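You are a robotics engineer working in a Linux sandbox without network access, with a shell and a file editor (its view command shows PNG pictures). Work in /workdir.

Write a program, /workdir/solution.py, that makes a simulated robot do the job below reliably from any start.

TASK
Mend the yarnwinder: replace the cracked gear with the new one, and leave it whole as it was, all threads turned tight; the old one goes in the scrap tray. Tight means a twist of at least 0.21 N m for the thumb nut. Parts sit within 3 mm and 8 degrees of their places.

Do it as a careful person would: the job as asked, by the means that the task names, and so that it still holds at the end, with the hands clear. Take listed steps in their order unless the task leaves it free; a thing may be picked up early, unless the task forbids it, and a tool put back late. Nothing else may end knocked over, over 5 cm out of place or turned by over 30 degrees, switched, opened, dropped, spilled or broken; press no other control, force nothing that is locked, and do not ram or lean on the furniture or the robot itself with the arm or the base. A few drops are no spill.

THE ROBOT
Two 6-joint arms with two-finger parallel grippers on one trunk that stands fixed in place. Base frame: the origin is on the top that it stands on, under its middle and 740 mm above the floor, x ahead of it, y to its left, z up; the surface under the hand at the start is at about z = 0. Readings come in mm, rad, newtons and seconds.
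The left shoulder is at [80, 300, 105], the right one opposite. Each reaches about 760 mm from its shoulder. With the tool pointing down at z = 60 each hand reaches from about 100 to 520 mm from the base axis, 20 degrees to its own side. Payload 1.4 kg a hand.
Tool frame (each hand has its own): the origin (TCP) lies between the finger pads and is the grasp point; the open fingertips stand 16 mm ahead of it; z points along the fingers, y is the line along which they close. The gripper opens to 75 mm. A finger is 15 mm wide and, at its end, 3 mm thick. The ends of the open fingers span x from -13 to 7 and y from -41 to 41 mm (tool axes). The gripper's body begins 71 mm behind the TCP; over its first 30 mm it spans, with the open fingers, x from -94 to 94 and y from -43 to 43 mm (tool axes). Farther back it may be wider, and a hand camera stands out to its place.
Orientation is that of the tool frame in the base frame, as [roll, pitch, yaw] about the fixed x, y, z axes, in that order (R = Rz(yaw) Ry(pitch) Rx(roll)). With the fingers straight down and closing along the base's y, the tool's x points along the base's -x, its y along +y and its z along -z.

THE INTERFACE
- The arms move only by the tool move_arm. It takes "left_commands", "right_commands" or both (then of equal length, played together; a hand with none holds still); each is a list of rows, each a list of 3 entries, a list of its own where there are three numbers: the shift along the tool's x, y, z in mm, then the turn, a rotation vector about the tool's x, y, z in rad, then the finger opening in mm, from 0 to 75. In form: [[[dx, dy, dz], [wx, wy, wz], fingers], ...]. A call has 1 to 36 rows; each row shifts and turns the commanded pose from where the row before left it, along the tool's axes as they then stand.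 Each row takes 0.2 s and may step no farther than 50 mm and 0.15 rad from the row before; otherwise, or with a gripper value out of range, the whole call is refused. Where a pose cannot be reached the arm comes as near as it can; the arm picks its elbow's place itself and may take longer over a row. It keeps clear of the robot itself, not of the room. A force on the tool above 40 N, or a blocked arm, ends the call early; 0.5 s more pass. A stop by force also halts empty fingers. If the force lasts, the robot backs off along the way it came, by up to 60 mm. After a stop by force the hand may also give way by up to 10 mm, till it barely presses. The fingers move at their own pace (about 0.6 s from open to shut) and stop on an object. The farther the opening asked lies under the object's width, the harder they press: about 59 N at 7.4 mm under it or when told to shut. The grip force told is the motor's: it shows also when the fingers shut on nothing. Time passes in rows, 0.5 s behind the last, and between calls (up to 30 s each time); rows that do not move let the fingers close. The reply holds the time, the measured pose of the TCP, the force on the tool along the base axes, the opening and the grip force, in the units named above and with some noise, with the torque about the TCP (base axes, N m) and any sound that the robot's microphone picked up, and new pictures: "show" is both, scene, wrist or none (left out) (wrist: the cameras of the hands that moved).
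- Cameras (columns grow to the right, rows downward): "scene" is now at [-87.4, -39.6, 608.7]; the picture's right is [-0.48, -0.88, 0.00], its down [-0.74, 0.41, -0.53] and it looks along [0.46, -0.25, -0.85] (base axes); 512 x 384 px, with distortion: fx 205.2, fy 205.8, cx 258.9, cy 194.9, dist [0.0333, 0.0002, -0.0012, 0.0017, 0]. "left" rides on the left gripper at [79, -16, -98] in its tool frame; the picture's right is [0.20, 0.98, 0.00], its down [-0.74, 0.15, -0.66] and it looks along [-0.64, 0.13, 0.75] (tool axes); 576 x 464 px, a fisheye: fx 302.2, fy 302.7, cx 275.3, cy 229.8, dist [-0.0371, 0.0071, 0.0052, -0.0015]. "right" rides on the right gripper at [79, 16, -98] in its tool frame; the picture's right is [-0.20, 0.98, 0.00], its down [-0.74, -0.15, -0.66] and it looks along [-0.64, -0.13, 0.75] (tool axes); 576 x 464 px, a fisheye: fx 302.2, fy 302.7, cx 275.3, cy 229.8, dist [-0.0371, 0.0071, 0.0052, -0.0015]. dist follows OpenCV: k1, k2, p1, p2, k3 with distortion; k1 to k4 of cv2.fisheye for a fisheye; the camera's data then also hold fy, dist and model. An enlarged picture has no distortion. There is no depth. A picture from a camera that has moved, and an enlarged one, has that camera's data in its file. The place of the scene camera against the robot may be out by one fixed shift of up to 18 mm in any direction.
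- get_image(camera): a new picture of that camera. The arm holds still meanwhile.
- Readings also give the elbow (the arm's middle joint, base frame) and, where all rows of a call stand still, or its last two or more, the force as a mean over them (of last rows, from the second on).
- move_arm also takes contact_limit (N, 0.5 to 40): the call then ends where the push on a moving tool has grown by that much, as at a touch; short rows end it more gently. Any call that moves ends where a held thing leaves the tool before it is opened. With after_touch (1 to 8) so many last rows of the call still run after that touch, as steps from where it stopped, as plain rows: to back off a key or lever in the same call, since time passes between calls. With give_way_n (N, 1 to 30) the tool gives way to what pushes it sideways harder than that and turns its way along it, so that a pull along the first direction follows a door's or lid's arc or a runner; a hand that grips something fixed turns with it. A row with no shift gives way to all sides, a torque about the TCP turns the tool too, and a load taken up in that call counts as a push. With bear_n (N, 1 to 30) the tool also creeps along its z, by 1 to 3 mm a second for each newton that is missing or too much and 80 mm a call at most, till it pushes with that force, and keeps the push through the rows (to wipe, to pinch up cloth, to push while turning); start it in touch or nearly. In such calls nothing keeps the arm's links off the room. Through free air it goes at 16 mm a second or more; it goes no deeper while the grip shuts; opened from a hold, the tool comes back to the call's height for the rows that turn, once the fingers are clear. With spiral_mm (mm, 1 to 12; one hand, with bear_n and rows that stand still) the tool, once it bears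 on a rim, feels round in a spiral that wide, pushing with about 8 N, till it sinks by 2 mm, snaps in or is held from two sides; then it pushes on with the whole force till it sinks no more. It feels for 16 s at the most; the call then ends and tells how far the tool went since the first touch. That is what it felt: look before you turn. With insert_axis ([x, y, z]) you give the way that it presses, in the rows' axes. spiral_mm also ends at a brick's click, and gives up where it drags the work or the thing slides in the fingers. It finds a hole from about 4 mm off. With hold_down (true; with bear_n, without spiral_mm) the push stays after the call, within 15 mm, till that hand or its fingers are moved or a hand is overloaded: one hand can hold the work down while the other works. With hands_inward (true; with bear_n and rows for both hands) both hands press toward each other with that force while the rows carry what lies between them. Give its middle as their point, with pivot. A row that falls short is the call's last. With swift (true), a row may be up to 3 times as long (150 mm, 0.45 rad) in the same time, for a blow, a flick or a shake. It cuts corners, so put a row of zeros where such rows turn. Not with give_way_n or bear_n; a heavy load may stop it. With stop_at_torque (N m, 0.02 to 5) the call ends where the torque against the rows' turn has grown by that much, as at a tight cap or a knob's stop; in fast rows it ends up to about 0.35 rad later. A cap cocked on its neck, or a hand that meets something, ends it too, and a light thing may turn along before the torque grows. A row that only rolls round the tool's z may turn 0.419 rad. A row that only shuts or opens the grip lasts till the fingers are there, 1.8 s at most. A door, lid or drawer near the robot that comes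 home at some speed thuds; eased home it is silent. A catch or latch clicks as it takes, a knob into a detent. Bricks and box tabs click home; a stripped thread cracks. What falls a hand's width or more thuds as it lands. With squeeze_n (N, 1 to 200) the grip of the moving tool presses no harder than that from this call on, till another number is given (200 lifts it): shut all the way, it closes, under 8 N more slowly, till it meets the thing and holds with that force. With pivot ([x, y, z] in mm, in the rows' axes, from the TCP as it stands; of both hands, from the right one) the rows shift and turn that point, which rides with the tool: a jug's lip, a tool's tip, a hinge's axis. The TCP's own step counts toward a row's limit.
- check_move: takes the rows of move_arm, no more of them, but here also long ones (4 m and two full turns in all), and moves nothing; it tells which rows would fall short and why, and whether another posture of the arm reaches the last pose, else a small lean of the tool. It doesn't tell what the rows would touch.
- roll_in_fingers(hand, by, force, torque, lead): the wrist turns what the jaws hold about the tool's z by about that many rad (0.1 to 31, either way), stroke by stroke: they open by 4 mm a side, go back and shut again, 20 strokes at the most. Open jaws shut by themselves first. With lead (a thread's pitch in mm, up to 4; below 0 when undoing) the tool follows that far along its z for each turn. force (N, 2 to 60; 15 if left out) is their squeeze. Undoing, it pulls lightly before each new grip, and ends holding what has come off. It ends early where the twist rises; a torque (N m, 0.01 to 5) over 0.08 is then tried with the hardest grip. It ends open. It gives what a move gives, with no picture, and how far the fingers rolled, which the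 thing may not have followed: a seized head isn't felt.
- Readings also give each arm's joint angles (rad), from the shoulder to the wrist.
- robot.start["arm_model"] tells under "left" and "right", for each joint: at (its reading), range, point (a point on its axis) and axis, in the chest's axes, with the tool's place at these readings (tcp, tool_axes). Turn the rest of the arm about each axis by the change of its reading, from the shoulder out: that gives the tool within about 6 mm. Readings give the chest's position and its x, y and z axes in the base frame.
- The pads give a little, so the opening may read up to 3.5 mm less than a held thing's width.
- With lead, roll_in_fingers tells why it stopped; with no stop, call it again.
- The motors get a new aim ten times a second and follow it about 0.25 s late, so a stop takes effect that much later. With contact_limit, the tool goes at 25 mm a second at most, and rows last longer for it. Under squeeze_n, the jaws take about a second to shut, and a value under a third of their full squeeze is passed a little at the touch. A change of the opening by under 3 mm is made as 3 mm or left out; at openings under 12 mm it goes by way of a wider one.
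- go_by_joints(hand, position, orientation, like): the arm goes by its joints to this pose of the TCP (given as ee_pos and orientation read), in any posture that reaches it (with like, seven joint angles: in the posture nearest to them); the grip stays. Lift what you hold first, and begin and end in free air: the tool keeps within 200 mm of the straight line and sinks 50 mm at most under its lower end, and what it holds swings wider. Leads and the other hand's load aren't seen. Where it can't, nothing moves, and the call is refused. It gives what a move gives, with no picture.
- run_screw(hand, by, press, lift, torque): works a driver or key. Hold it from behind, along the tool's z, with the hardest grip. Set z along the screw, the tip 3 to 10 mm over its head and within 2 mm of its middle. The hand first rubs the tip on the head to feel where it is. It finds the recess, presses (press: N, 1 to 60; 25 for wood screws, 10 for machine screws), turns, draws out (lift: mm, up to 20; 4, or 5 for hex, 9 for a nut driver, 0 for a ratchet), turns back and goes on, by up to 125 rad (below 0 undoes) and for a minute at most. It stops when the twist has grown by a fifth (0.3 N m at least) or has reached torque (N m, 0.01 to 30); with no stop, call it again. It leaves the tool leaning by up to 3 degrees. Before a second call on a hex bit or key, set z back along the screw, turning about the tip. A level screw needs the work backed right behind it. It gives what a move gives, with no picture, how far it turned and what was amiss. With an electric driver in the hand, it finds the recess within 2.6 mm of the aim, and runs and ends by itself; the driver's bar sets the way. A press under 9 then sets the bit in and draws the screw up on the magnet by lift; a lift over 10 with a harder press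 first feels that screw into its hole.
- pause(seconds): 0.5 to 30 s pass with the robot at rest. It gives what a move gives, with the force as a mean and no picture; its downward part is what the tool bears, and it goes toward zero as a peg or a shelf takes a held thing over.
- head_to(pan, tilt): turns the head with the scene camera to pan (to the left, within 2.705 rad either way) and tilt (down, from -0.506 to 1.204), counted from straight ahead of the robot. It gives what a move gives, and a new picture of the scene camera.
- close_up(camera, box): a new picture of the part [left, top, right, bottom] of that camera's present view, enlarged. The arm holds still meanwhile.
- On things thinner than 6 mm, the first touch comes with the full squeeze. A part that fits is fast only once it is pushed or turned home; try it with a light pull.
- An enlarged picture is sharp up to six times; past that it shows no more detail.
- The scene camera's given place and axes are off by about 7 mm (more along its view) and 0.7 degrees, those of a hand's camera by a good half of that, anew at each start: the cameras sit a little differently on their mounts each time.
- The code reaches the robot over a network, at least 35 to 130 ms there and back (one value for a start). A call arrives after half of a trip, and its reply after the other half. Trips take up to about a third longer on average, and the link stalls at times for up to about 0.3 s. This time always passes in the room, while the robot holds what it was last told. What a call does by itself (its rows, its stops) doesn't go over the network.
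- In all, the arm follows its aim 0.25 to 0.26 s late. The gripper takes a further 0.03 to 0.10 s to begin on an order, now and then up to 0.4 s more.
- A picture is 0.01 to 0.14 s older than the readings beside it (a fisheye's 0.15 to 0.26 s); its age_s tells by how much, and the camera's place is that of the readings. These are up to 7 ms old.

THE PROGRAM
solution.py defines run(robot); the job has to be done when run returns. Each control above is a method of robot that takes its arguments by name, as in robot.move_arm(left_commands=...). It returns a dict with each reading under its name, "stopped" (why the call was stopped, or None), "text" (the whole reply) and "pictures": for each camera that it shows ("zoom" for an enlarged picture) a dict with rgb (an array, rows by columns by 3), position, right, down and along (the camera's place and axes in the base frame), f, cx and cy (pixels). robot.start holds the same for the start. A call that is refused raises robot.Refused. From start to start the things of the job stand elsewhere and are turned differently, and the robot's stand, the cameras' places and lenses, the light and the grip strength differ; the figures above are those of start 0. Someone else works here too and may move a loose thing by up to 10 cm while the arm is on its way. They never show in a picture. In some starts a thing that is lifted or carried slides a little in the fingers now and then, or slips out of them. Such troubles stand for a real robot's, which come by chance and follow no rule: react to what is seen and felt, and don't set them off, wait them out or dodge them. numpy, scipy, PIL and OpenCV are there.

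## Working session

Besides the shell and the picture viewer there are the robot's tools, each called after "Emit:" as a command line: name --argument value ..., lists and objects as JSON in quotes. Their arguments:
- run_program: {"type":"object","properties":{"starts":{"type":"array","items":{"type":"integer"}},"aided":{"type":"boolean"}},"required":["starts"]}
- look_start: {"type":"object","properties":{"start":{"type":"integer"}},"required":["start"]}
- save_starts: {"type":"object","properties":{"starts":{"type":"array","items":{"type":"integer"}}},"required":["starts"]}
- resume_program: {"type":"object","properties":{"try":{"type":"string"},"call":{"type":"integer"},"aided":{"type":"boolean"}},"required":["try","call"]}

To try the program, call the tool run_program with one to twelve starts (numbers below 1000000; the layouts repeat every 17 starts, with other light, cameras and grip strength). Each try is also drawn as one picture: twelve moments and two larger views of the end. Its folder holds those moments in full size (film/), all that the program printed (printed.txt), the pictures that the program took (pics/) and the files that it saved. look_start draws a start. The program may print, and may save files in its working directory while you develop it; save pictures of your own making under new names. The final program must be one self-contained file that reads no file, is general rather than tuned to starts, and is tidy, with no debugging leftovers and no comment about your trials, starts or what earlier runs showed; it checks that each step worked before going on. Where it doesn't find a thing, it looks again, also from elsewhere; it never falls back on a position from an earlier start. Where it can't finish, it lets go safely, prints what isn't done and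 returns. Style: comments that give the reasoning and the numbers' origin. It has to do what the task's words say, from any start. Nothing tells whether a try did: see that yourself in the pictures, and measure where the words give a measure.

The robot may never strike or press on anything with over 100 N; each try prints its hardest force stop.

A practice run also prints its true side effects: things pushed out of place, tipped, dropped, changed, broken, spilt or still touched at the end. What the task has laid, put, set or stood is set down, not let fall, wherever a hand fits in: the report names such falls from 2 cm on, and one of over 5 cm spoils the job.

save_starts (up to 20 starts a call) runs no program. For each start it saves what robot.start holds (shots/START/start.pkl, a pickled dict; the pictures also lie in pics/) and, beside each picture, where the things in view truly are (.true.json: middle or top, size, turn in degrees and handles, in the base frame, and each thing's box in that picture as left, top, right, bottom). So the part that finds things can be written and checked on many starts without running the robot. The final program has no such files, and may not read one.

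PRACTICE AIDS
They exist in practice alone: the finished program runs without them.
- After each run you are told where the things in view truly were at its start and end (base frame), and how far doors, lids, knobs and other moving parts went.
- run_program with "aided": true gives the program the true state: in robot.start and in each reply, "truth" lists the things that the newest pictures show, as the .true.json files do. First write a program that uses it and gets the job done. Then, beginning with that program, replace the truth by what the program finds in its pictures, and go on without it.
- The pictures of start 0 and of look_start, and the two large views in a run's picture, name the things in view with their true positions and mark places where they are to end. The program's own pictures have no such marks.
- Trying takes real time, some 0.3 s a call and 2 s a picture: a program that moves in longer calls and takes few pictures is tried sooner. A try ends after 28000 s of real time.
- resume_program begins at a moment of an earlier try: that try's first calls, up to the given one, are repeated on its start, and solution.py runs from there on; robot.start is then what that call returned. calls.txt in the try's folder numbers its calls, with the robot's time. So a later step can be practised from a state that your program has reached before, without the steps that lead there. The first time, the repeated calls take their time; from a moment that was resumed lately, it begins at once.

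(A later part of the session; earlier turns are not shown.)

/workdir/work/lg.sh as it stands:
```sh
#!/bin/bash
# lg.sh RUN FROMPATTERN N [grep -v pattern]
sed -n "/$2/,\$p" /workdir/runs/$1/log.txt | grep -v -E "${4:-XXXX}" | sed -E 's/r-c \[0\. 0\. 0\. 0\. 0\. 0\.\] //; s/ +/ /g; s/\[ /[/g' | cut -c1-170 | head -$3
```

Emit:
run_program --starts '[17,18,19,21,23,24,26,27,28,29,30,33]' --aided true

```text
start 17: the program ran to its end; ended at 1187 s after 703 calls; force stops 0; side effects: none; picture: runs/023_start17/film.png
truly, at the start (base frame, mm): new gear middle [169.0, 28.0, 32.0], turned -160.0 degrees; double gear middle [270.0, -130.0, 38.0], turned -90.0 degrees; bridge bar middle [270.0, -130.0, 62.0], turned -90.0 degrees; crank middle [253.0, -78.0, 91.0], turned -90.0 degrees; yarn cone middle [270.0, -175.0, 112.0], turned -90.0 degrees; thumb nut middle [270.0, -5.0, 74.0], turned -90.0 degrees; thumb nut middle [270.0, -255.0, 74.0], turned -90.0 degrees; axle cap middle [270.0, -78.0, 93.0], turned -90.0 degrees; cracked gear middle [270.0, -78.0, 52.0], turned -90.0 degrees; scrap top [310.0, -500.0, 4.0], turned -90.0 degrees; scrap tray middle [310.0, -500.0, 14.0], turned -90.0 degrees; leaflet middle [471.0, -117.0, 133.0], turned -99.0 degrees
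truly, at the end (base frame, mm): new gear middle [270.0, -78.0, 52.0], turned 149.0 degrees; double gear middle [270.0, -130.0, 38.0], turned -55.0 degrees; cone pinion middle [270.0, -175.0, 52.0], turned -155.0 degrees; bridge bar middle [269.0, -131.0, 62.0], turned -90.0 degrees; crank middle [253.0, -77.0, 91.0], turned -93.0 degrees; yarn cone middle [270.0, -175.0, 112.0], turned -92.0 degrees; thumb nut middle [270.0, -5.0, 74.0], turned -86.0 degrees; thumb nut middle [270.0, -255.0, 75.0], turned -65.0 degrees; axle cap middle [270.0, -78.0, 93.0], turned -1.0 degrees; cracked gear middle [311.0, -507.0, 36.0], turned 179.0 degrees; scrap top [310.0, -500.0, 4.0], turned -90.0 degrees; scrap tray middle [310.0, -500.0, 14.0], turned -90.0 degrees; leaflet middle [471.0, -117.0, 133.0], turned -99.0 degrees
#256 Setback: the scrap tray is not where it was.
#430 Setback: the right nut is not where it was.
#701 The yarnwinder is mended.

start 18: the program ran to its end; ended at 727 s after 433 calls; force stops 0; side effects: none; picture: runs/023_start18/film.png
truly, at the start (base frame, mm): new gear middle [86.0, 111.0, 32.0], turned 82.0 degrees; double gear middle [270.0, -130.0, 38.0], turned -90.0 degrees; bridge bar middle [270.0, -130.0, 62.0], turned -90.0 degrees; crank middle [253.0, -78.0, 91.0], turned -90.0 degrees; yarn cone middle [270.0, -175.0, 112.0], turned -90.0 degrees; thumb nut middle [270.0, -5.0, 74.0], turned -90.0 degrees; thumb nut middle [270.0, -255.0, 74.0], turned -90.0 degrees; axle cap middle [270.0, -78.0, 93.0], turned -90.0 degrees; cracked gear middle [270.0, -78.0, 52.0], turned -90.0 degrees; scrap top [310.0, -500.0, 4.0], turned -90.0 degrees; scrap tray middle [310.0, -500.0, 14.0], turned -90.0 degrees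; leaflet middle [474.0, -44.0, 133.0], turned -89.0 degrees
truly, at the end (base frame, mm): 
#252 Setback: the right nut slipped out of the fingers.
#404 Setback: the bridge bar slipped out of the fingers.
#421 Setback: no hand can take the bridge bar to a free place.
#423 Setback: no hand can take the bridge bar to a free place.
#425 Setback: no hand can take the bridge bar to a free place.
#427 Setback: no hand can take the bridge bar to a free place.
#429 Setback: no hand can take the bridge bar to a free place.
#431 Setback: no hand can take the bridge bar to a free place.
#431 Giving up, as a step has failed seven times. Not done: put on the bridge bar; put on the right nut; put on the left nut; put on the crank; put on the axle cap; put on the yarn cone; turn the crank to where it pointed.

start 19: the program ran to its end; ended at 1104 s after 608 calls; force stops 0; side effects: none; picture: runs/023_start19/film.png
truly, at the start (base frame, mm): new gear middle [224.0, 122.0, 32.0], turned -76.0 degrees; double gear middle [320.0, -80.0, 38.0], turned -90.0 degrees; bridge bar middle [320.0, -80.0, 62.0], turned -90.0 degrees; crank middle [303.0, -28.0, 91.0], turned -90.0 degrees; yarn cone middle [320.0, -125.0, 112.0], turned -90.0 degrees; thumb nut middle [320.0, 45.0, 74.0], turned -90.0 degrees; thumb nut middle [320.0, -205.0, 74.0], turned -90.0 degrees; axle cap middle [320.0, -28.0, 93.0], turned -90.0 degrees; cracked gear middle [320.0, -28.0, 52.0], turned -90.0 degrees; scrap top [360.0, -450.0, 4.0], turned -90.0 degrees; scrap tray middle [360.0, -450.0, 14.0], turned -90.0 degrees; leaflet middle [561.0, -11.0, 133.0], turned -80.0 degrees
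truly, at the end (base frame, mm): new gear middle [320.0, -28.0, 52.0], turned -93.0 degrees; double gear middle [320.0, -80.0, 38.0], turned -116.0 degrees; cone pinion middle [320.0, -126.0, 52.0], turned -33.0 degrees; bridge bar middle [320.0, -80.0, 61.0], turned -90.0 degrees; crank middle [302.0, -27.0, 91.0], turned -93.0 degrees; yarn cone middle [320.0, -126.0, 112.0], turned -90.0 degrees; thumb nut middle [320.0, 45.0, 74.0], turned -56.0 degrees; thumb nut middle [320.0, -205.0, 75.0], turned -49.0 degrees; axle cap middle [320.0, -28.0, 93.0], turned -89.0 degrees; cracked gear middle [362.0, -447.0, 36.0], turned 180.0 degrees; scrap top [360.0, -450.0, 4.0], turned -90.0 degrees; scrap tray middle [360.0, -450.0, 14.0], turned -90.0 degrees
#606 The yarnwinder is mended.

start 21: the program ran to its end; ended at 1239 s after 663 calls; force stops 0; side effects: none; picture: runs/023_start21/film.png
truly, at the start (base frame, mm): new gear middle [317.0, 194.0, 32.0], turned -115.0 degrees; double gear middle [320.0, -30.0, 38.0], turned -90.0 degrees; bridge bar middle [320.0, -30.0, 62.0], turned -90.0 degrees; crank middle [303.0, 22.0, 91.0], turned -90.0 degrees; yarn cone middle [320.0, -75.0, 112.0], turned -90.0 degrees; thumb nut middle [320.0, 95.0, 74.0], turned -90.0 degrees; thumb nut middle [320.0, -155.0, 74.0], turned -90.0 degrees; axle cap middle [320.0, 22.0, 93.0], turned -90.0 degrees; cracked gear middle [320.0, 22.0, 52.0], turned -90.0 degrees; scrap top [360.0, -400.0, 4.0], turned -90.0 degrees; scrap tray middle [360.0, -400.0, 14.0], turned -90.0 degrees; leaflet middle [535.0, -52.0, 133.0], turned -81.0 degrees
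truly, at the end (base frame, mm): new gear middle [320.0, 22.0, 52.0], turned -152.0 degrees; double gear middle [320.0, -29.0, 38.0], turned -55.0 degrees; cone pinion middle [320.0, -75.0, 52.0], turned -157.0 degrees; bridge bar middle [320.0, -31.0, 61.0], turned -90.0 degrees; crank middle [303.0, 22.0, 91.0], turned -91.0 degrees; yarn cone middle [320.0, -75.0, 112.0], turned -93.0 degrees; thumb nut middle [320.0, 95.0, 74.0], turned -63.0 degrees; thumb nut middle [320.0, -155.0, 75.0], turned -47.0 degrees; axle cap middle [320.0, 22.0, 93.0], turned -64.0 degrees; cracked gear middle [362.0, -402.0, 36.0], turned -152.0 degrees; scrap top [360.0, -400.0, 4.0], turned -90.0 degrees; scrap tray middle [360.0, -400.0, 14.0], turned -90.0 degrees
#573 Setback: the axle cap is not where it was.
#661 The yarnwinder is mended.

start 23: the program ran to its end; ended at 1170 s after 655 calls; force stops 0; side effects: none; picture: runs/023_start23/film.png
truly, at the start (base frame, mm): new gear middle [214.0, 111.0, 32.0], turned 25.0 degrees; double gear middle [320.0, -179.0, 38.0], turned -83.0 degrees; bridge bar middle [320.0, -180.0, 62.0], turned -90.0 degrees; crank middle [303.0, -128.0, 91.0], turned -91.0 degrees; yarn cone middle [319.0, -225.0, 112.0], turned -111.0 degrees; thumb nut middle [320.0, -55.0, 74.0], turned -90.0 degrees; thumb nut middle [320.0, -305.0, 74.0], turned -90.0 degrees; axle cap middle [320.0, -128.0, 93.0], turned -90.0 degrees; cracked gear middle [320.0, -128.0, 52.0], turned -91.0 degrees; scrap top [360.0, -550.0, 4.0], turned -90.0 degrees; leaflet middle [509.0, -99.0, 133.0], turned -80.0 degrees; scrap tray middle [360.0, -550.0, 14.0], turned -90.0 degrees
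truly, at the end (base frame, mm): new gear middle [320.0, -128.0, 52.0], turned 26.0 degrees; double gear middle [320.0, -180.0, 38.0], turned -144.0 degrees; bridge bar middle [320.0, -180.0, 61.0], turned -90.0 degrees; crank middle [303.0, -127.0, 91.0], turned -91.0 degrees; yarn cone middle [320.0, -226.0, 112.0], turned -114.0 degrees; thumb nut middle [320.0, -55.0, 74.0], turned -77.0 degrees; thumb nut middle [320.0, -305.0, 74.0], turned -89.0 degrees; axle cap middle [320.0, -128.0, 93.0], turned -120.0 degrees; cracked gear middle [362.0, -550.0, 36.0], turned 178.0 degrees; scrap top [360.0, -550.0, 4.0], turned -90.0 degrees; scrap tray middle [360.0, -550.0, 14.0], turned -90.0 degrees
#594 Setback: the yarn cone slipped out of the fingers.
#652 The yarnwinder is mended.

start 24: the program ran to its end; ended at 422 s after 253 calls; force stops 0; side effects: none; picture: runs/023_start24/film.png
truly, at the start (base frame, mm): new gear middle [165.0, 120.0, 32.0], turned -33.0 degrees; double gear middle [220.0, -130.0, 38.0], turned -90.0 degrees; bridge bar middle [220.0, -130.0, 62.0], turned -90.0 degrees; crank middle [203.0, -78.0, 91.0], turned -90.0 degrees; yarn cone middle [220.0, -175.0, 112.0], turned -90.0 degrees; thumb nut middle [220.0, -5.0, 74.0], turned -90.0 degrees; thumb nut middle [220.0, -255.0, 74.0], turned -90.0 degrees; axle cap middle [220.0, -78.0, 93.0], turned -90.0 degrees; cracked gear middle [220.0, -78.0, 52.0], turned -90.0 degrees; scrap top [260.0, -500.0, 4.0], turned -90.0 degrees; scrap tray middle [260.0, -500.0, 14.0], turned -90.0 degrees; leaflet middle [451.0, -28.0, 133.0], turned -101.0 degrees
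truly, at the end (base frame, mm): new gear middle [165.0, 120.0, 32.0], turned -33.0 degrees; double gear middle [220.0, -130.0, 38.0], turned -82.0 degrees; cone pinion middle [220.0, -175.0, 52.0], turned -99.0 degrees; bridge bar middle [220.0, -130.0, 62.0], turned -90.0 degrees; crank middle [202.0, -76.0, 91.0], turned -96.0 degrees; yarn cone middle [97.0, -123.0, 43.0], turned -60.0 degrees; thumb nut middle [220.0, -5.0, 74.0], turned -90.0 degrees; thumb nut middle [220.0, -255.0, 74.0], turned -90.0 degrees; axle cap middle [240.0, 79.0, 8.0], turned 29.0 degrees; cracked gear middle [220.0, -78.0, 52.0], turned -96.0 degrees; scrap top [260.0, -500.0, 4.0], turned -90.0 degrees; scrap tray middle [260.0, -500.0, 14.0], turned -90.0 degrees
#154 Setback: the crank slipped out of the fingers.
#170 Setback: the crank slipped out of the fingers.
#186 Setback: the crank slipped out of the fingers.
#202 Setback: the crank slipped out of the fingers.
#218 Setback: the crank slipped out of the fingers.
#234 Setback: the crank slipped out of the fingers.
#250 Setback: the crank slipped out of the fingers.
#250 Giving up, as a step has failed seven times. Not done: take off the crank; take off the left nut; take off the right nut; take off the bridge bar; take off the double gear; scrap the cracked gear; put on the new gear; put on the double gear; put on the bridge bar; put on the right nut; put on the left nut; put on the crank; put on the axle cap; put on the yarn cone; turn the crank to where it pointed.

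start 26: the program ran to its end; ended at 1202 s after 685 calls; force stops 0; side effects: none; picture: runs/023_start26/film.png
truly, at the start (base frame, mm): new gear middle [193.0, 217.0, 32.0], turned 48.0 degrees; double gear middle [320.0, -80.0, 38.0], turned -90.0 degrees; bridge bar middle [320.0, -80.0, 62.0], turned -90.0 degrees; crank middle [303.0, -28.0, 91.0], turned -90.0 degrees; yarn cone middle [320.0, -125.0, 112.0], turned -90.0 degrees; thumb nut middle [320.0, 45.0, 74.0], turned -90.0 degrees; thumb nut middle [320.0, -205.0, 74.0], turned -90.0 degrees; axle cap middle [320.0, -28.0, 93.0], turned -90.0 degrees; cracked gear middle [320.0, -28.0, 52.0], turned -90.0 degrees; scrap top [360.0, -450.0, 4.0], turned -90.0 degrees; scrap tray middle [360.0, -450.0, 14.0], turned -90.0 degrees; leaflet middle [587.0, -1.0, 133.0], turned -94.0 degrees
truly, at the end (base frame, mm): new gear middle [320.0, -28.0, 52.0], turned -27.0 degrees; double gear middle [320.0, -80.0, 38.0], turned 74.0 degrees; cone pinion middle [320.0, -125.0, 52.0], turned 130.0 degrees; bridge bar middle [319.0, -80.0, 61.0], turned -90.0 degrees; crank middle [303.0, -28.0, 91.0], turned -89.0 degrees; yarn cone middle [320.0, -125.0, 112.0], turned -105.0 degrees; thumb nut middle [320.0, 45.0, 74.0], turned -67.0 degrees; thumb nut middle [320.0, -205.0, 74.0], turned -83.0 degrees; axle cap middle [320.0, -28.0, 93.0], turned -91.0 degrees; cracked gear middle [363.0, -453.0, 36.0], turned -151.0 degrees; scrap top [360.0, -450.0, 4.0], turned -90.0 degrees; scrap tray middle [360.0, -450.0, 14.0], turned -90.0 degrees
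#608 moved
#682 The yarnwinder is mended.

start 27: the program ran to its end; ended at 1387 s after 756 calls; force stops 0; side effects: none; picture: runs/023_start27/film.png
truly, at the start (base frame, mm): new gear middle [91.0, -135.0, 32.0], turned -50.0 degrees; double gear middle [220.0, -130.0, 38.0], turned -90.0 degrees; bridge bar middle [220.0, -130.0, 62.0], turned -90.0 degrees; crank middle [203.0, -78.0, 91.0], turned -90.0 degrees; yarn cone middle [220.0, -175.0, 112.0], turned -90.0 degrees; thumb nut middle [220.0, -5.0, 74.0], turned -90.0 degrees; thumb nut middle [220.0, -255.0, 74.0], turned -90.0 degrees; axle cap middle [220.0, -78.0, 93.0], turned -90.0 degrees; cracked gear middle [220.0, -78.0, 52.0], turned -90.0 degrees; scrap top [260.0, -500.0, 4.0], turned -90.0 degrees; leaflet middle [411.0, -104.0, 133.0], turned -88.0 degrees; scrap tray middle [260.0, -500.0, 14.0], turned -90.0 degrees
truly, at the end (base frame, mm): new gear middle [220.0, -78.0, 52.0], turned -35.0 degrees; double gear middle [220.0, -130.0, 38.0], turned 2.0 degrees; cone pinion middle [220.0, -175.0, 52.0], turned 151.0 degrees; bridge bar middle [220.0, -129.0, 61.0], turned -90.0 degrees; crank middle [203.0, -77.0, 91.0], turned -92.0 degrees; yarn cone middle [219.0, -175.0, 112.0], turned -92.0 degrees; thumb nut middle [220.0, -5.0, 74.0], turned -35.0 degrees; thumb nut middle [220.0, -255.0, 74.0], turned -147.0 degrees; axle cap middle [220.0, -78.0, 93.0], turned -60.0 degrees; cracked gear middle [263.0, -503.0, 36.0], turned 178.0 degrees; scrap top [260.0, -500.0, 4.0], turned -90.0 degrees; scrap tray middle [260.0, -500.0, 14.0], turned -90.0 degrees; leaflet middle [411.0, -104.0, 133.0], turned -88.0 degrees
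#753 The yarnwinder is mended.

start 28: the program ran to its end; ended at 1511 s after 891 calls; force stops 0; side effects: none; picture: runs/023_start28/film.png
truly, at the start (base frame, mm): new gear middle [238.0, 146.0, 32.0], turned -118.0 degrees; double gear middle [220.0, -80.0, 38.0], turned -90.0 degrees; bridge bar middle [220.0, -80.0, 62.0], turned -90.0 degrees; crank middle [203.0, -28.0, 91.0], turned -90.0 degrees; yarn cone middle [220.0, -125.0, 112.0], turned -90.0 degrees; thumb nut middle [220.0, 45.0, 74.0], turned -90.0 degrees; thumb nut middle [220.0, -205.0, 74.0], turned -90.0 degrees; axle cap middle [220.0, -28.0, 93.0], turned -90.0 degrees; cracked gear middle [220.0, -28.0, 52.0], turned -90.0 degrees; scrap top [260.0, -450.0, 4.0], turned -90.0 degrees; scrap tray middle [260.0, -450.0, 14.0], turned -90.0 degrees; leaflet middle [495.0, -39.0, 133.0], turned -102.0 degrees
truly, at the end (base frame, mm): new gear middle [220.0, -28.0, 52.0], turned -90.0 degrees; double gear middle [220.0, -79.0, 38.0], turned -92.0 degrees; cone pinion middle [220.0, -126.0, 52.0], turned -78.0 degrees; bridge bar middle [219.0, -81.0, 61.0], turned -90.0 degrees; crank middle [203.0, -28.0, 91.0], turned -90.0 degrees; yarn cone middle [220.0, -126.0, 112.0], turned -136.0 degrees; thumb nut middle [220.0, 45.0, 74.0], turned -157.0 degrees; thumb nut middle [220.0, -205.0, 74.0], turned 9.0 degrees; axle cap middle [220.0, -28.0, 93.0], turned -120.0 degrees; cracked gear middle [263.0, -453.0, 36.0], turned -179.0 degrees; scrap top [260.0, -450.0, 4.0], turned -90.0 degrees; scrap tray middle [260.0, -450.0, 14.0], turned -90.0 degrees
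#610 Setback: the left nut is not where it was.
#653 Setback: the left nut did not stay where it was set.
#889 The yarnwinder is mended.

start 29: the program ran to its end; ended at 1086 s after 624 calls; force stops 0; side effects: none; picture: runs/023_start29/film.png
truly, at the start (base frame, mm): new gear middle [282.0, -3.0, 32.0], turned 10.0 degrees; double gear middle [320.0, -230.0, 38.0], turned -90.0 degrees; bridge bar middle [320.0, -230.0, 62.0], turned -90.0 degrees; crank middle [303.0, -178.0, 91.0], turned -90.0 degrees; yarn cone middle [320.0, -275.0, 112.0], turned -90.0 degrees; thumb nut middle [320.0, -105.0, 74.0], turned -90.0 degrees; thumb nut middle [320.0, -355.0, 74.0], turned -90.0 degrees; axle cap middle [320.0, -178.0, 93.0], turned -90.0 degrees; cracked gear middle [320.0, -178.0, 52.0], turned -90.0 degrees; scrap top [360.0, -600.0, 4.0], turned -90.0 degrees; leaflet middle [565.0, -285.0, 133.0], turned -91.0 degrees; scrap tray middle [360.0, -600.0, 14.0], turned -90.0 degrees
truly, at the end (base frame, mm): new gear middle [320.0, -178.0, 52.0], turned -33.0 degrees; double gear middle [320.0, -230.0, 38.0], turned -55.0 degrees; cone pinion middle [320.0, -275.0, 52.0], turned -155.0 degrees; bridge bar middle [320.0, -229.0, 61.0], turned -90.0 degrees; crank middle [303.0, -177.0, 91.0], turned -92.0 degrees; yarn cone middle [320.0, -275.0, 112.0], turned -93.0 degrees; thumb nut middle [320.0, -105.0, 74.0], turned -93.0 degrees; thumb nut middle [320.0, -355.0, 74.0], turned -87.0 degrees; axle cap middle [320.0, -178.0, 93.0], turned -90.0 degrees; cracked gear middle [363.0, -601.0, 36.0], turned -150.0 degrees; scrap top [360.0, -600.0, 4.0], turned -90.0 degrees; scrap tray middle [360.0, -600.0, 14.0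], turned -90.0 degrees; leaflet middle [565.0, -285.0, 133.0], turned -91.0 degrees
#622 The yarnwinder is mended.

start 30: the program ran to its end; ended at 1439 s after 761 calls; force stops 0; side effects: none; picture: runs/023_start30/film.png
truly, at the start (base frame, mm): new gear middle [126.0, 46.0, 32.0], turned -71.0 degrees; double gear middle [270.0, -130.0, 38.0], turned -90.0 degrees; bridge bar middle [270.0, -130.0, 62.0], turned -90.0 degrees; crank middle [253.0, -78.0, 91.0], turned -90.0 degrees; yarn cone middle [270.0, -175.0, 112.0], turned -90.0 degrees; thumb nut middle [270.0, -5.0, 74.0], turned -90.0 degrees; thumb nut middle [270.0, -255.0, 74.0], turned -90.0 degrees; axle cap middle [270.0, -78.0, 93.0], turned -90.0 degrees; cracked gear middle [270.0, -78.0, 52.0], turned -90.0 degrees; scrap top [310.0, -500.0, 4.0], turned -90.0 degrees; leaflet middle [456.0, -144.0, 133.0], turned -98.0 degrees; scrap tray middle [310.0, -500.0, 14.0], turned -90.0 degrees
truly, at the end (base frame, mm): new gear middle [270.0, -78.0, 52.0], turned -95.0 degrees; double gear middle [270.0, -130.0, 38.0], turned 0.0 degrees; cone pinion middle [270.0, -175.0, 52.0], turned -61.0 degrees; bridge bar middle [270.0, -130.0, 61.0], turned -90.0 degrees; crank middle [253.0, -78.0, 91.0], turned -91.0 degrees; yarn cone middle [270.0, -175.0, 112.0], turned -61.0 degrees; thumb nut middle [270.0, -5.0, 74.0], turned -106.0 degrees; thumb nut middle [270.0, -255.0, 74.0], turned -85.0 degrees; axle cap middle [270.0, -78.0, 93.0], turned -90.0 degrees; cracked gear middle [308.0, -508.0, 36.0], turned -179.0 degrees; scrap top [310.0, -500.0, 4.0], turned -90.0 degrees; scrap tray middle [310.0, -500.0, 14.0], turned -90.0 degrees; leaflet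 middle [456.0, -144.0, 133.0], turned -98.0 degrees
#106 Setback: the scrap tray is nowhere to be seen.
#758 The yarnwinder is mended.

start 33: the program ran to its end; ended at 1323 s after 782 calls; force stops 0; side effects: none; picture: runs/023_start33/film.png
truly, at the start (base frame, mm): new gear middle [350.0, 274.0, 32.0], turned -175.0 degrees; double gear middle [320.0, 20.0, 38.0], turned -90.0 degrees; bridge bar middle [320.0, 20.0, 62.0], turned -90.0 degrees; crank middle [303.0, 72.0, 91.0], turned -90.0 degrees; yarn cone middle [320.0, -25.0, 112.0], turned -90.0 degrees; thumb nut middle [320.0, 145.0, 74.0], turned -90.0 degrees; thumb nut middle [320.0, -105.0, 74.0], turned -90.0 degrees; axle cap middle [320.0, 72.0, 93.0], turned -90.0 degrees; cracked gear middle [320.0, 72.0, 52.0], turned -90.0 degrees; scrap top [360.0, -350.0, 4.0], turned -90.0 degrees; scrap tray middle [360.0, -350.0, 14.0], turned -90.0 degrees; leaflet middle [571.0, 135.0, 133.0], turned -72.0 degrees
truly, at the end (base frame, mm): new gear middle [320.0, 72.0, 52.0], turned 149.0 degrees; double gear middle [320.0, 20.0, 38.0], turned 94.0 degrees; cone pinion middle [320.0, -25.0, 52.0], turned -92.0 degrees; bridge bar middle [320.0, 21.0, 61.0], turned -90.0 degrees; crank middle [303.0, 73.0, 91.0], turned -90.0 degrees; yarn cone middle [320.0, -25.0, 112.0], turned -92.0 degrees; thumb nut middle [320.0, 145.0, 74.0], turned -57.0 degrees; thumb nut middle [320.0, -105.0, 74.0], turned 69.0 degrees; axle cap middle [320.0, 72.0, 93.0], turned -1.0 degrees; cracked gear middle [362.0, -352.0, 36.0], turned -151.0 degrees; scrap top [360.0, -350.0, 4.0], turned -90.0 degrees; scrap tray middle [360.0, -350.0, 14.0], turned -90.0 degrees
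#241 moved
#241 Setback: something has been moved.
#362 Setback: the double gear is not where it was.
#648 Setback: the crank does not sit on its seat.
#779 The yarnwinder is mended.
```

```bash
cd /workdir; work/lg.sh 023_start24 "take_off crank" 30 'BASE|above seat|checkpoint' | cut -c1-170; echo ------; grep -n "PRINT" runs/023_start18/log.txt | head -3; awk '/PRINT Setback: the right nut slipped/{f=1} {a[NR]=$0} END{}' /dev/null; grep -B8 -A12 "PRINT Setback: the bridge bar slipped" runs/023_start18/log.txt | grep -v BASE | sed -E 's/r-c \[[^]]*\] //; s/ +/ /g' | cut -c1-170; grep FOUND runs/023_start18/log.txt
```

```text
===== 3 take_off crank
 travel #145 t230 r [205.4 -84.3 134.6] yaw 60 lean 1 r-c [-0.1 0.5 -0.4 0.2 0.1 -0.1] F [3. 4. 2.] Mz 0.0 w 74.9
 fit79 CRANK q0.83 len60 [-0.2 0.2 -0.1 0. 0. -0.2]
 #146 crank at [204.9 -86.1 69.9] est-true [0.2 0.2 0.1] yaw -0.2/0 tilt 0.0/1
 fit81 CRANK q0.86 len126 [-0. -0.2 -0.1 0. -0. 0.3]
 #149 crank at [204.9 -86.3 69.8] est-true [0.2 -0.1 -0. ] yaw 0.1/0 tilt 0.0/1
 reach_for #153 t237 r [202. -88.7 88.5] yaw 61 lean 1 r-c [-7.7 -7.4 7.5 -0.9 1.8 0.1] F [2. 3. 28.] Mz -0.02 w 45.9
PRINT Setback: the crank slipped out of the fingers.
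 TROUBLE #154 t243 r [199.5 -87.1 88.5] yaw 60 lean 2 r-c [-10.2 -5.7 7.6 -0.4 2.5 -0.1] F [1. 1. 26.] Mz 0.04 w 38.4
 LOST crank at [201. -84. 70.]
 travel #157 t250 r [147.7 -153.6 195.6] yaw 56 lean 20 r-c [0.7 0.7 -0.1 0.1 -0.1 0.1] F [2. 1. 2.] Mz 0.07 w 75.0
 fit83 CRANK q0.87 len163 [1. -0.6 0.9 -2.8 -3.3 -1.3]
 #159 crank at [206.1 -86.8 70.9] est-true [0.2 -0.2 0.1] yaw -1.2/-2 tilt 4.3/5
 FOUND crank [206.1 -86.8 70.9] est-true [0.2 -0.2 0.1] yaw -1.2/-2 tilt 4.3/5
 travel #161 t258 r [204.1 -85.4 134.7] yaw 59 lean 4 r-c [-0.6 -0.1 -0.7 0.1 0.1 -0.3] F [-2. -3. -2.] Mz -0.04 w 75.0
 fit85 CRANK q0.84 len60 [-0.2 0.4 -0.6 -0. -0.2 -0.5]
 #162 crank at [206. -86.5 70.3] est-true [0.1 0.3 -0.6] yaw -1.6/-2 tilt 4.5/5
 fit87 CRANK q0.85 len128 [0.1 -0.2 -0. 0.5 -0.4 0.1]
 #165 crank at [206.1 -86.7 70.3] est-true [-0. -0.1 -0.7] yaw -1.6/-2 tilt 4.5/5
 reach_for #169 t266 r [202.2 -90. 89.1] yaw 59 lean 5 r-c [-9.2 -13.7 8.1 -2.7 2.5 0.4] F [-2. -2. 29.] Mz 0.02 w 46.8
PRINT Setback: the crank slipped out of the fingers.
 TROUBLE #170 t272 r [198.9 -87.4 88.6] yaw 59 lean 4 r-c [-12.5 -11. 7.8 -2. 3.5 0.5] F [-1. -1. 28.] Mz 0.04 w 36.8
 LOST crank at [202. -84. 70.]
 travel #173 t280 r [148.8 -155.5 195.3] yaw 56 lean 20 r-c [1.1 -0. -0.3 -0.1 -0.3 0.2] F [2. 0. 2.] Mz 0.01 w 74.8
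 fit89 CRANK q0.88 len166 [0.9 -0.6 1. -3. -3.4 -1.5]
 #175 crank at [206. -86.9 71. ] est-true [0.2 -0.6 0.1] yaw -3.0/-4 tilt 4.6/6
 FOUND crank [206. -86.9 71. ] est-true [0.2 -0.6 0.1] yaw -3.0/-4 tilt 4.6/6
 travel #177 t287 r [204. -84.3 136. ] yaw 57 lean 4 r-c [-0.6 0.4 -0.2 0.3 0.2 -0.2] F [-3. -3. -2.] Mz -0.05 w 74.8
 fit91 CRANK q0.88 len64 [0. 0.2 -0.8 0.2 -0.7 -0.7]
 #178 crank at [206.1 -86.7 70.2] est-true [-0. -0.3 -0.9] yaw -3.7/-4 tilt 5.0/6
------
240:PRINT Setback: the right nut slipped out of the fingers.
422:PRINT Setback: the bridge bar slipped out of the fingers.
444:PRINT Setback: no hand can take the bridge bar to a free place.
 #398 bridge bar at [ 165.1 -122. -0.4] est-true [-98.2 11.5 -56.9] yaw -0.7/0 tilt 0.4/0
 reach_for #399 t686 r [ 165.1 -121.2 17.5] yaw 90 lean 1 F [-0. 0. 2.] Mz 0.01 w 57.9
 close_on #400 t688 r [ 164.9 -121.8 16.9] yaw 90 lean 1 F [1. 2. 2.] Mz -0.01 w 41.9
 fit187 BAR q0.88 len371 [ 0.2 -0.1 -0.9 -0.2 0.1 -0.1]
 #403 bridge bar at [ 165.2 -120.4 40.4] est-true [-98.1 13. -16.1] yaw -0.3/0 tilt 0.2/0
 lift #403 t691 r [ 165.1 -120.1 56.7] yaw 90 lean 0 F [ 0. -1. -3.] Mz 0.02 w 41.9
 [404 move_arm] stopped in row 4 (right hand): the held thing left the tool; the commanded pose is now the measured one
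PRINT Setback: the bridge bar slipped out of the fingers.
 TROUBLE #404 t694 r [ 205. -118.8 107.4] yaw 95 lean 0 F [-3. -3. -2.] Mz -0.03 w 8.5
 LOST bridge bar at [ 205. -119. 91.]
== checkpoint t404 call 404 t 693.8
 travel #407 t702 r [ 156.6 -165.8 159.6] yaw 51 lean 10 F [1. 2. 2.] Mz 0.08 w 74.8
 fit189 BAR q0.90 len764 [-0.3 -2.1 0.6 0. -0.1 3.5]
 fit190 BAR q0.91 len776 [ 0.6 11.8 -6.3 0.4 19.8 -2.6]
 fit191 BAR q0.90 len764 [ 14.4 10.7 -14.3 5.9 0. -2.6]
 fit192 BAR q0.89 len754 [ 13.4 -3.2 -6.3 -0.5 -19.8 -2.5]
 fit193 BAR q0.67 len541 [ 8.6 21.2 -26.7 11.9 7.8 1.1]
 fit194 BAR q0.89 len754 [ 14.4 10.8 -14.2 -6.1 0.4 -2.6]
 #414 spot bridge bar by right: True [ 179.6 -114.2 0.5] est-true [-83.7 19.3 -56. ] yaw 2.0/0 tilt 0.2/0
   FOUND right nut [ 172.1 -419.7   -3.5] est-true [ -92.3 -160.4 -100. ] yaw 154.4/130 tilt 7.1/2
   FOUND bridge bar [ 179. -115.    0.] est-true [-84.3  18.5 -56.5] yaw 1.9/0 tilt 0.0/0
```

```bash
cd /workdir && wc -l src/*.py && ls runs | tail -5
```

```text
   162 src/a_geom.py
   234 src/b_shape.py
   101 src/c_fit.py
    81 src/d_parts.py
   267 src/e_arm.py
   197 src/f_find.py
    99 src/f_plan.py
   290 src/g_bench.py
   308 src/h_move.py
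   398 src/i_mend.py
  2137 total
023_start27
023_start28
023_start29
023_start30
023_start33
```

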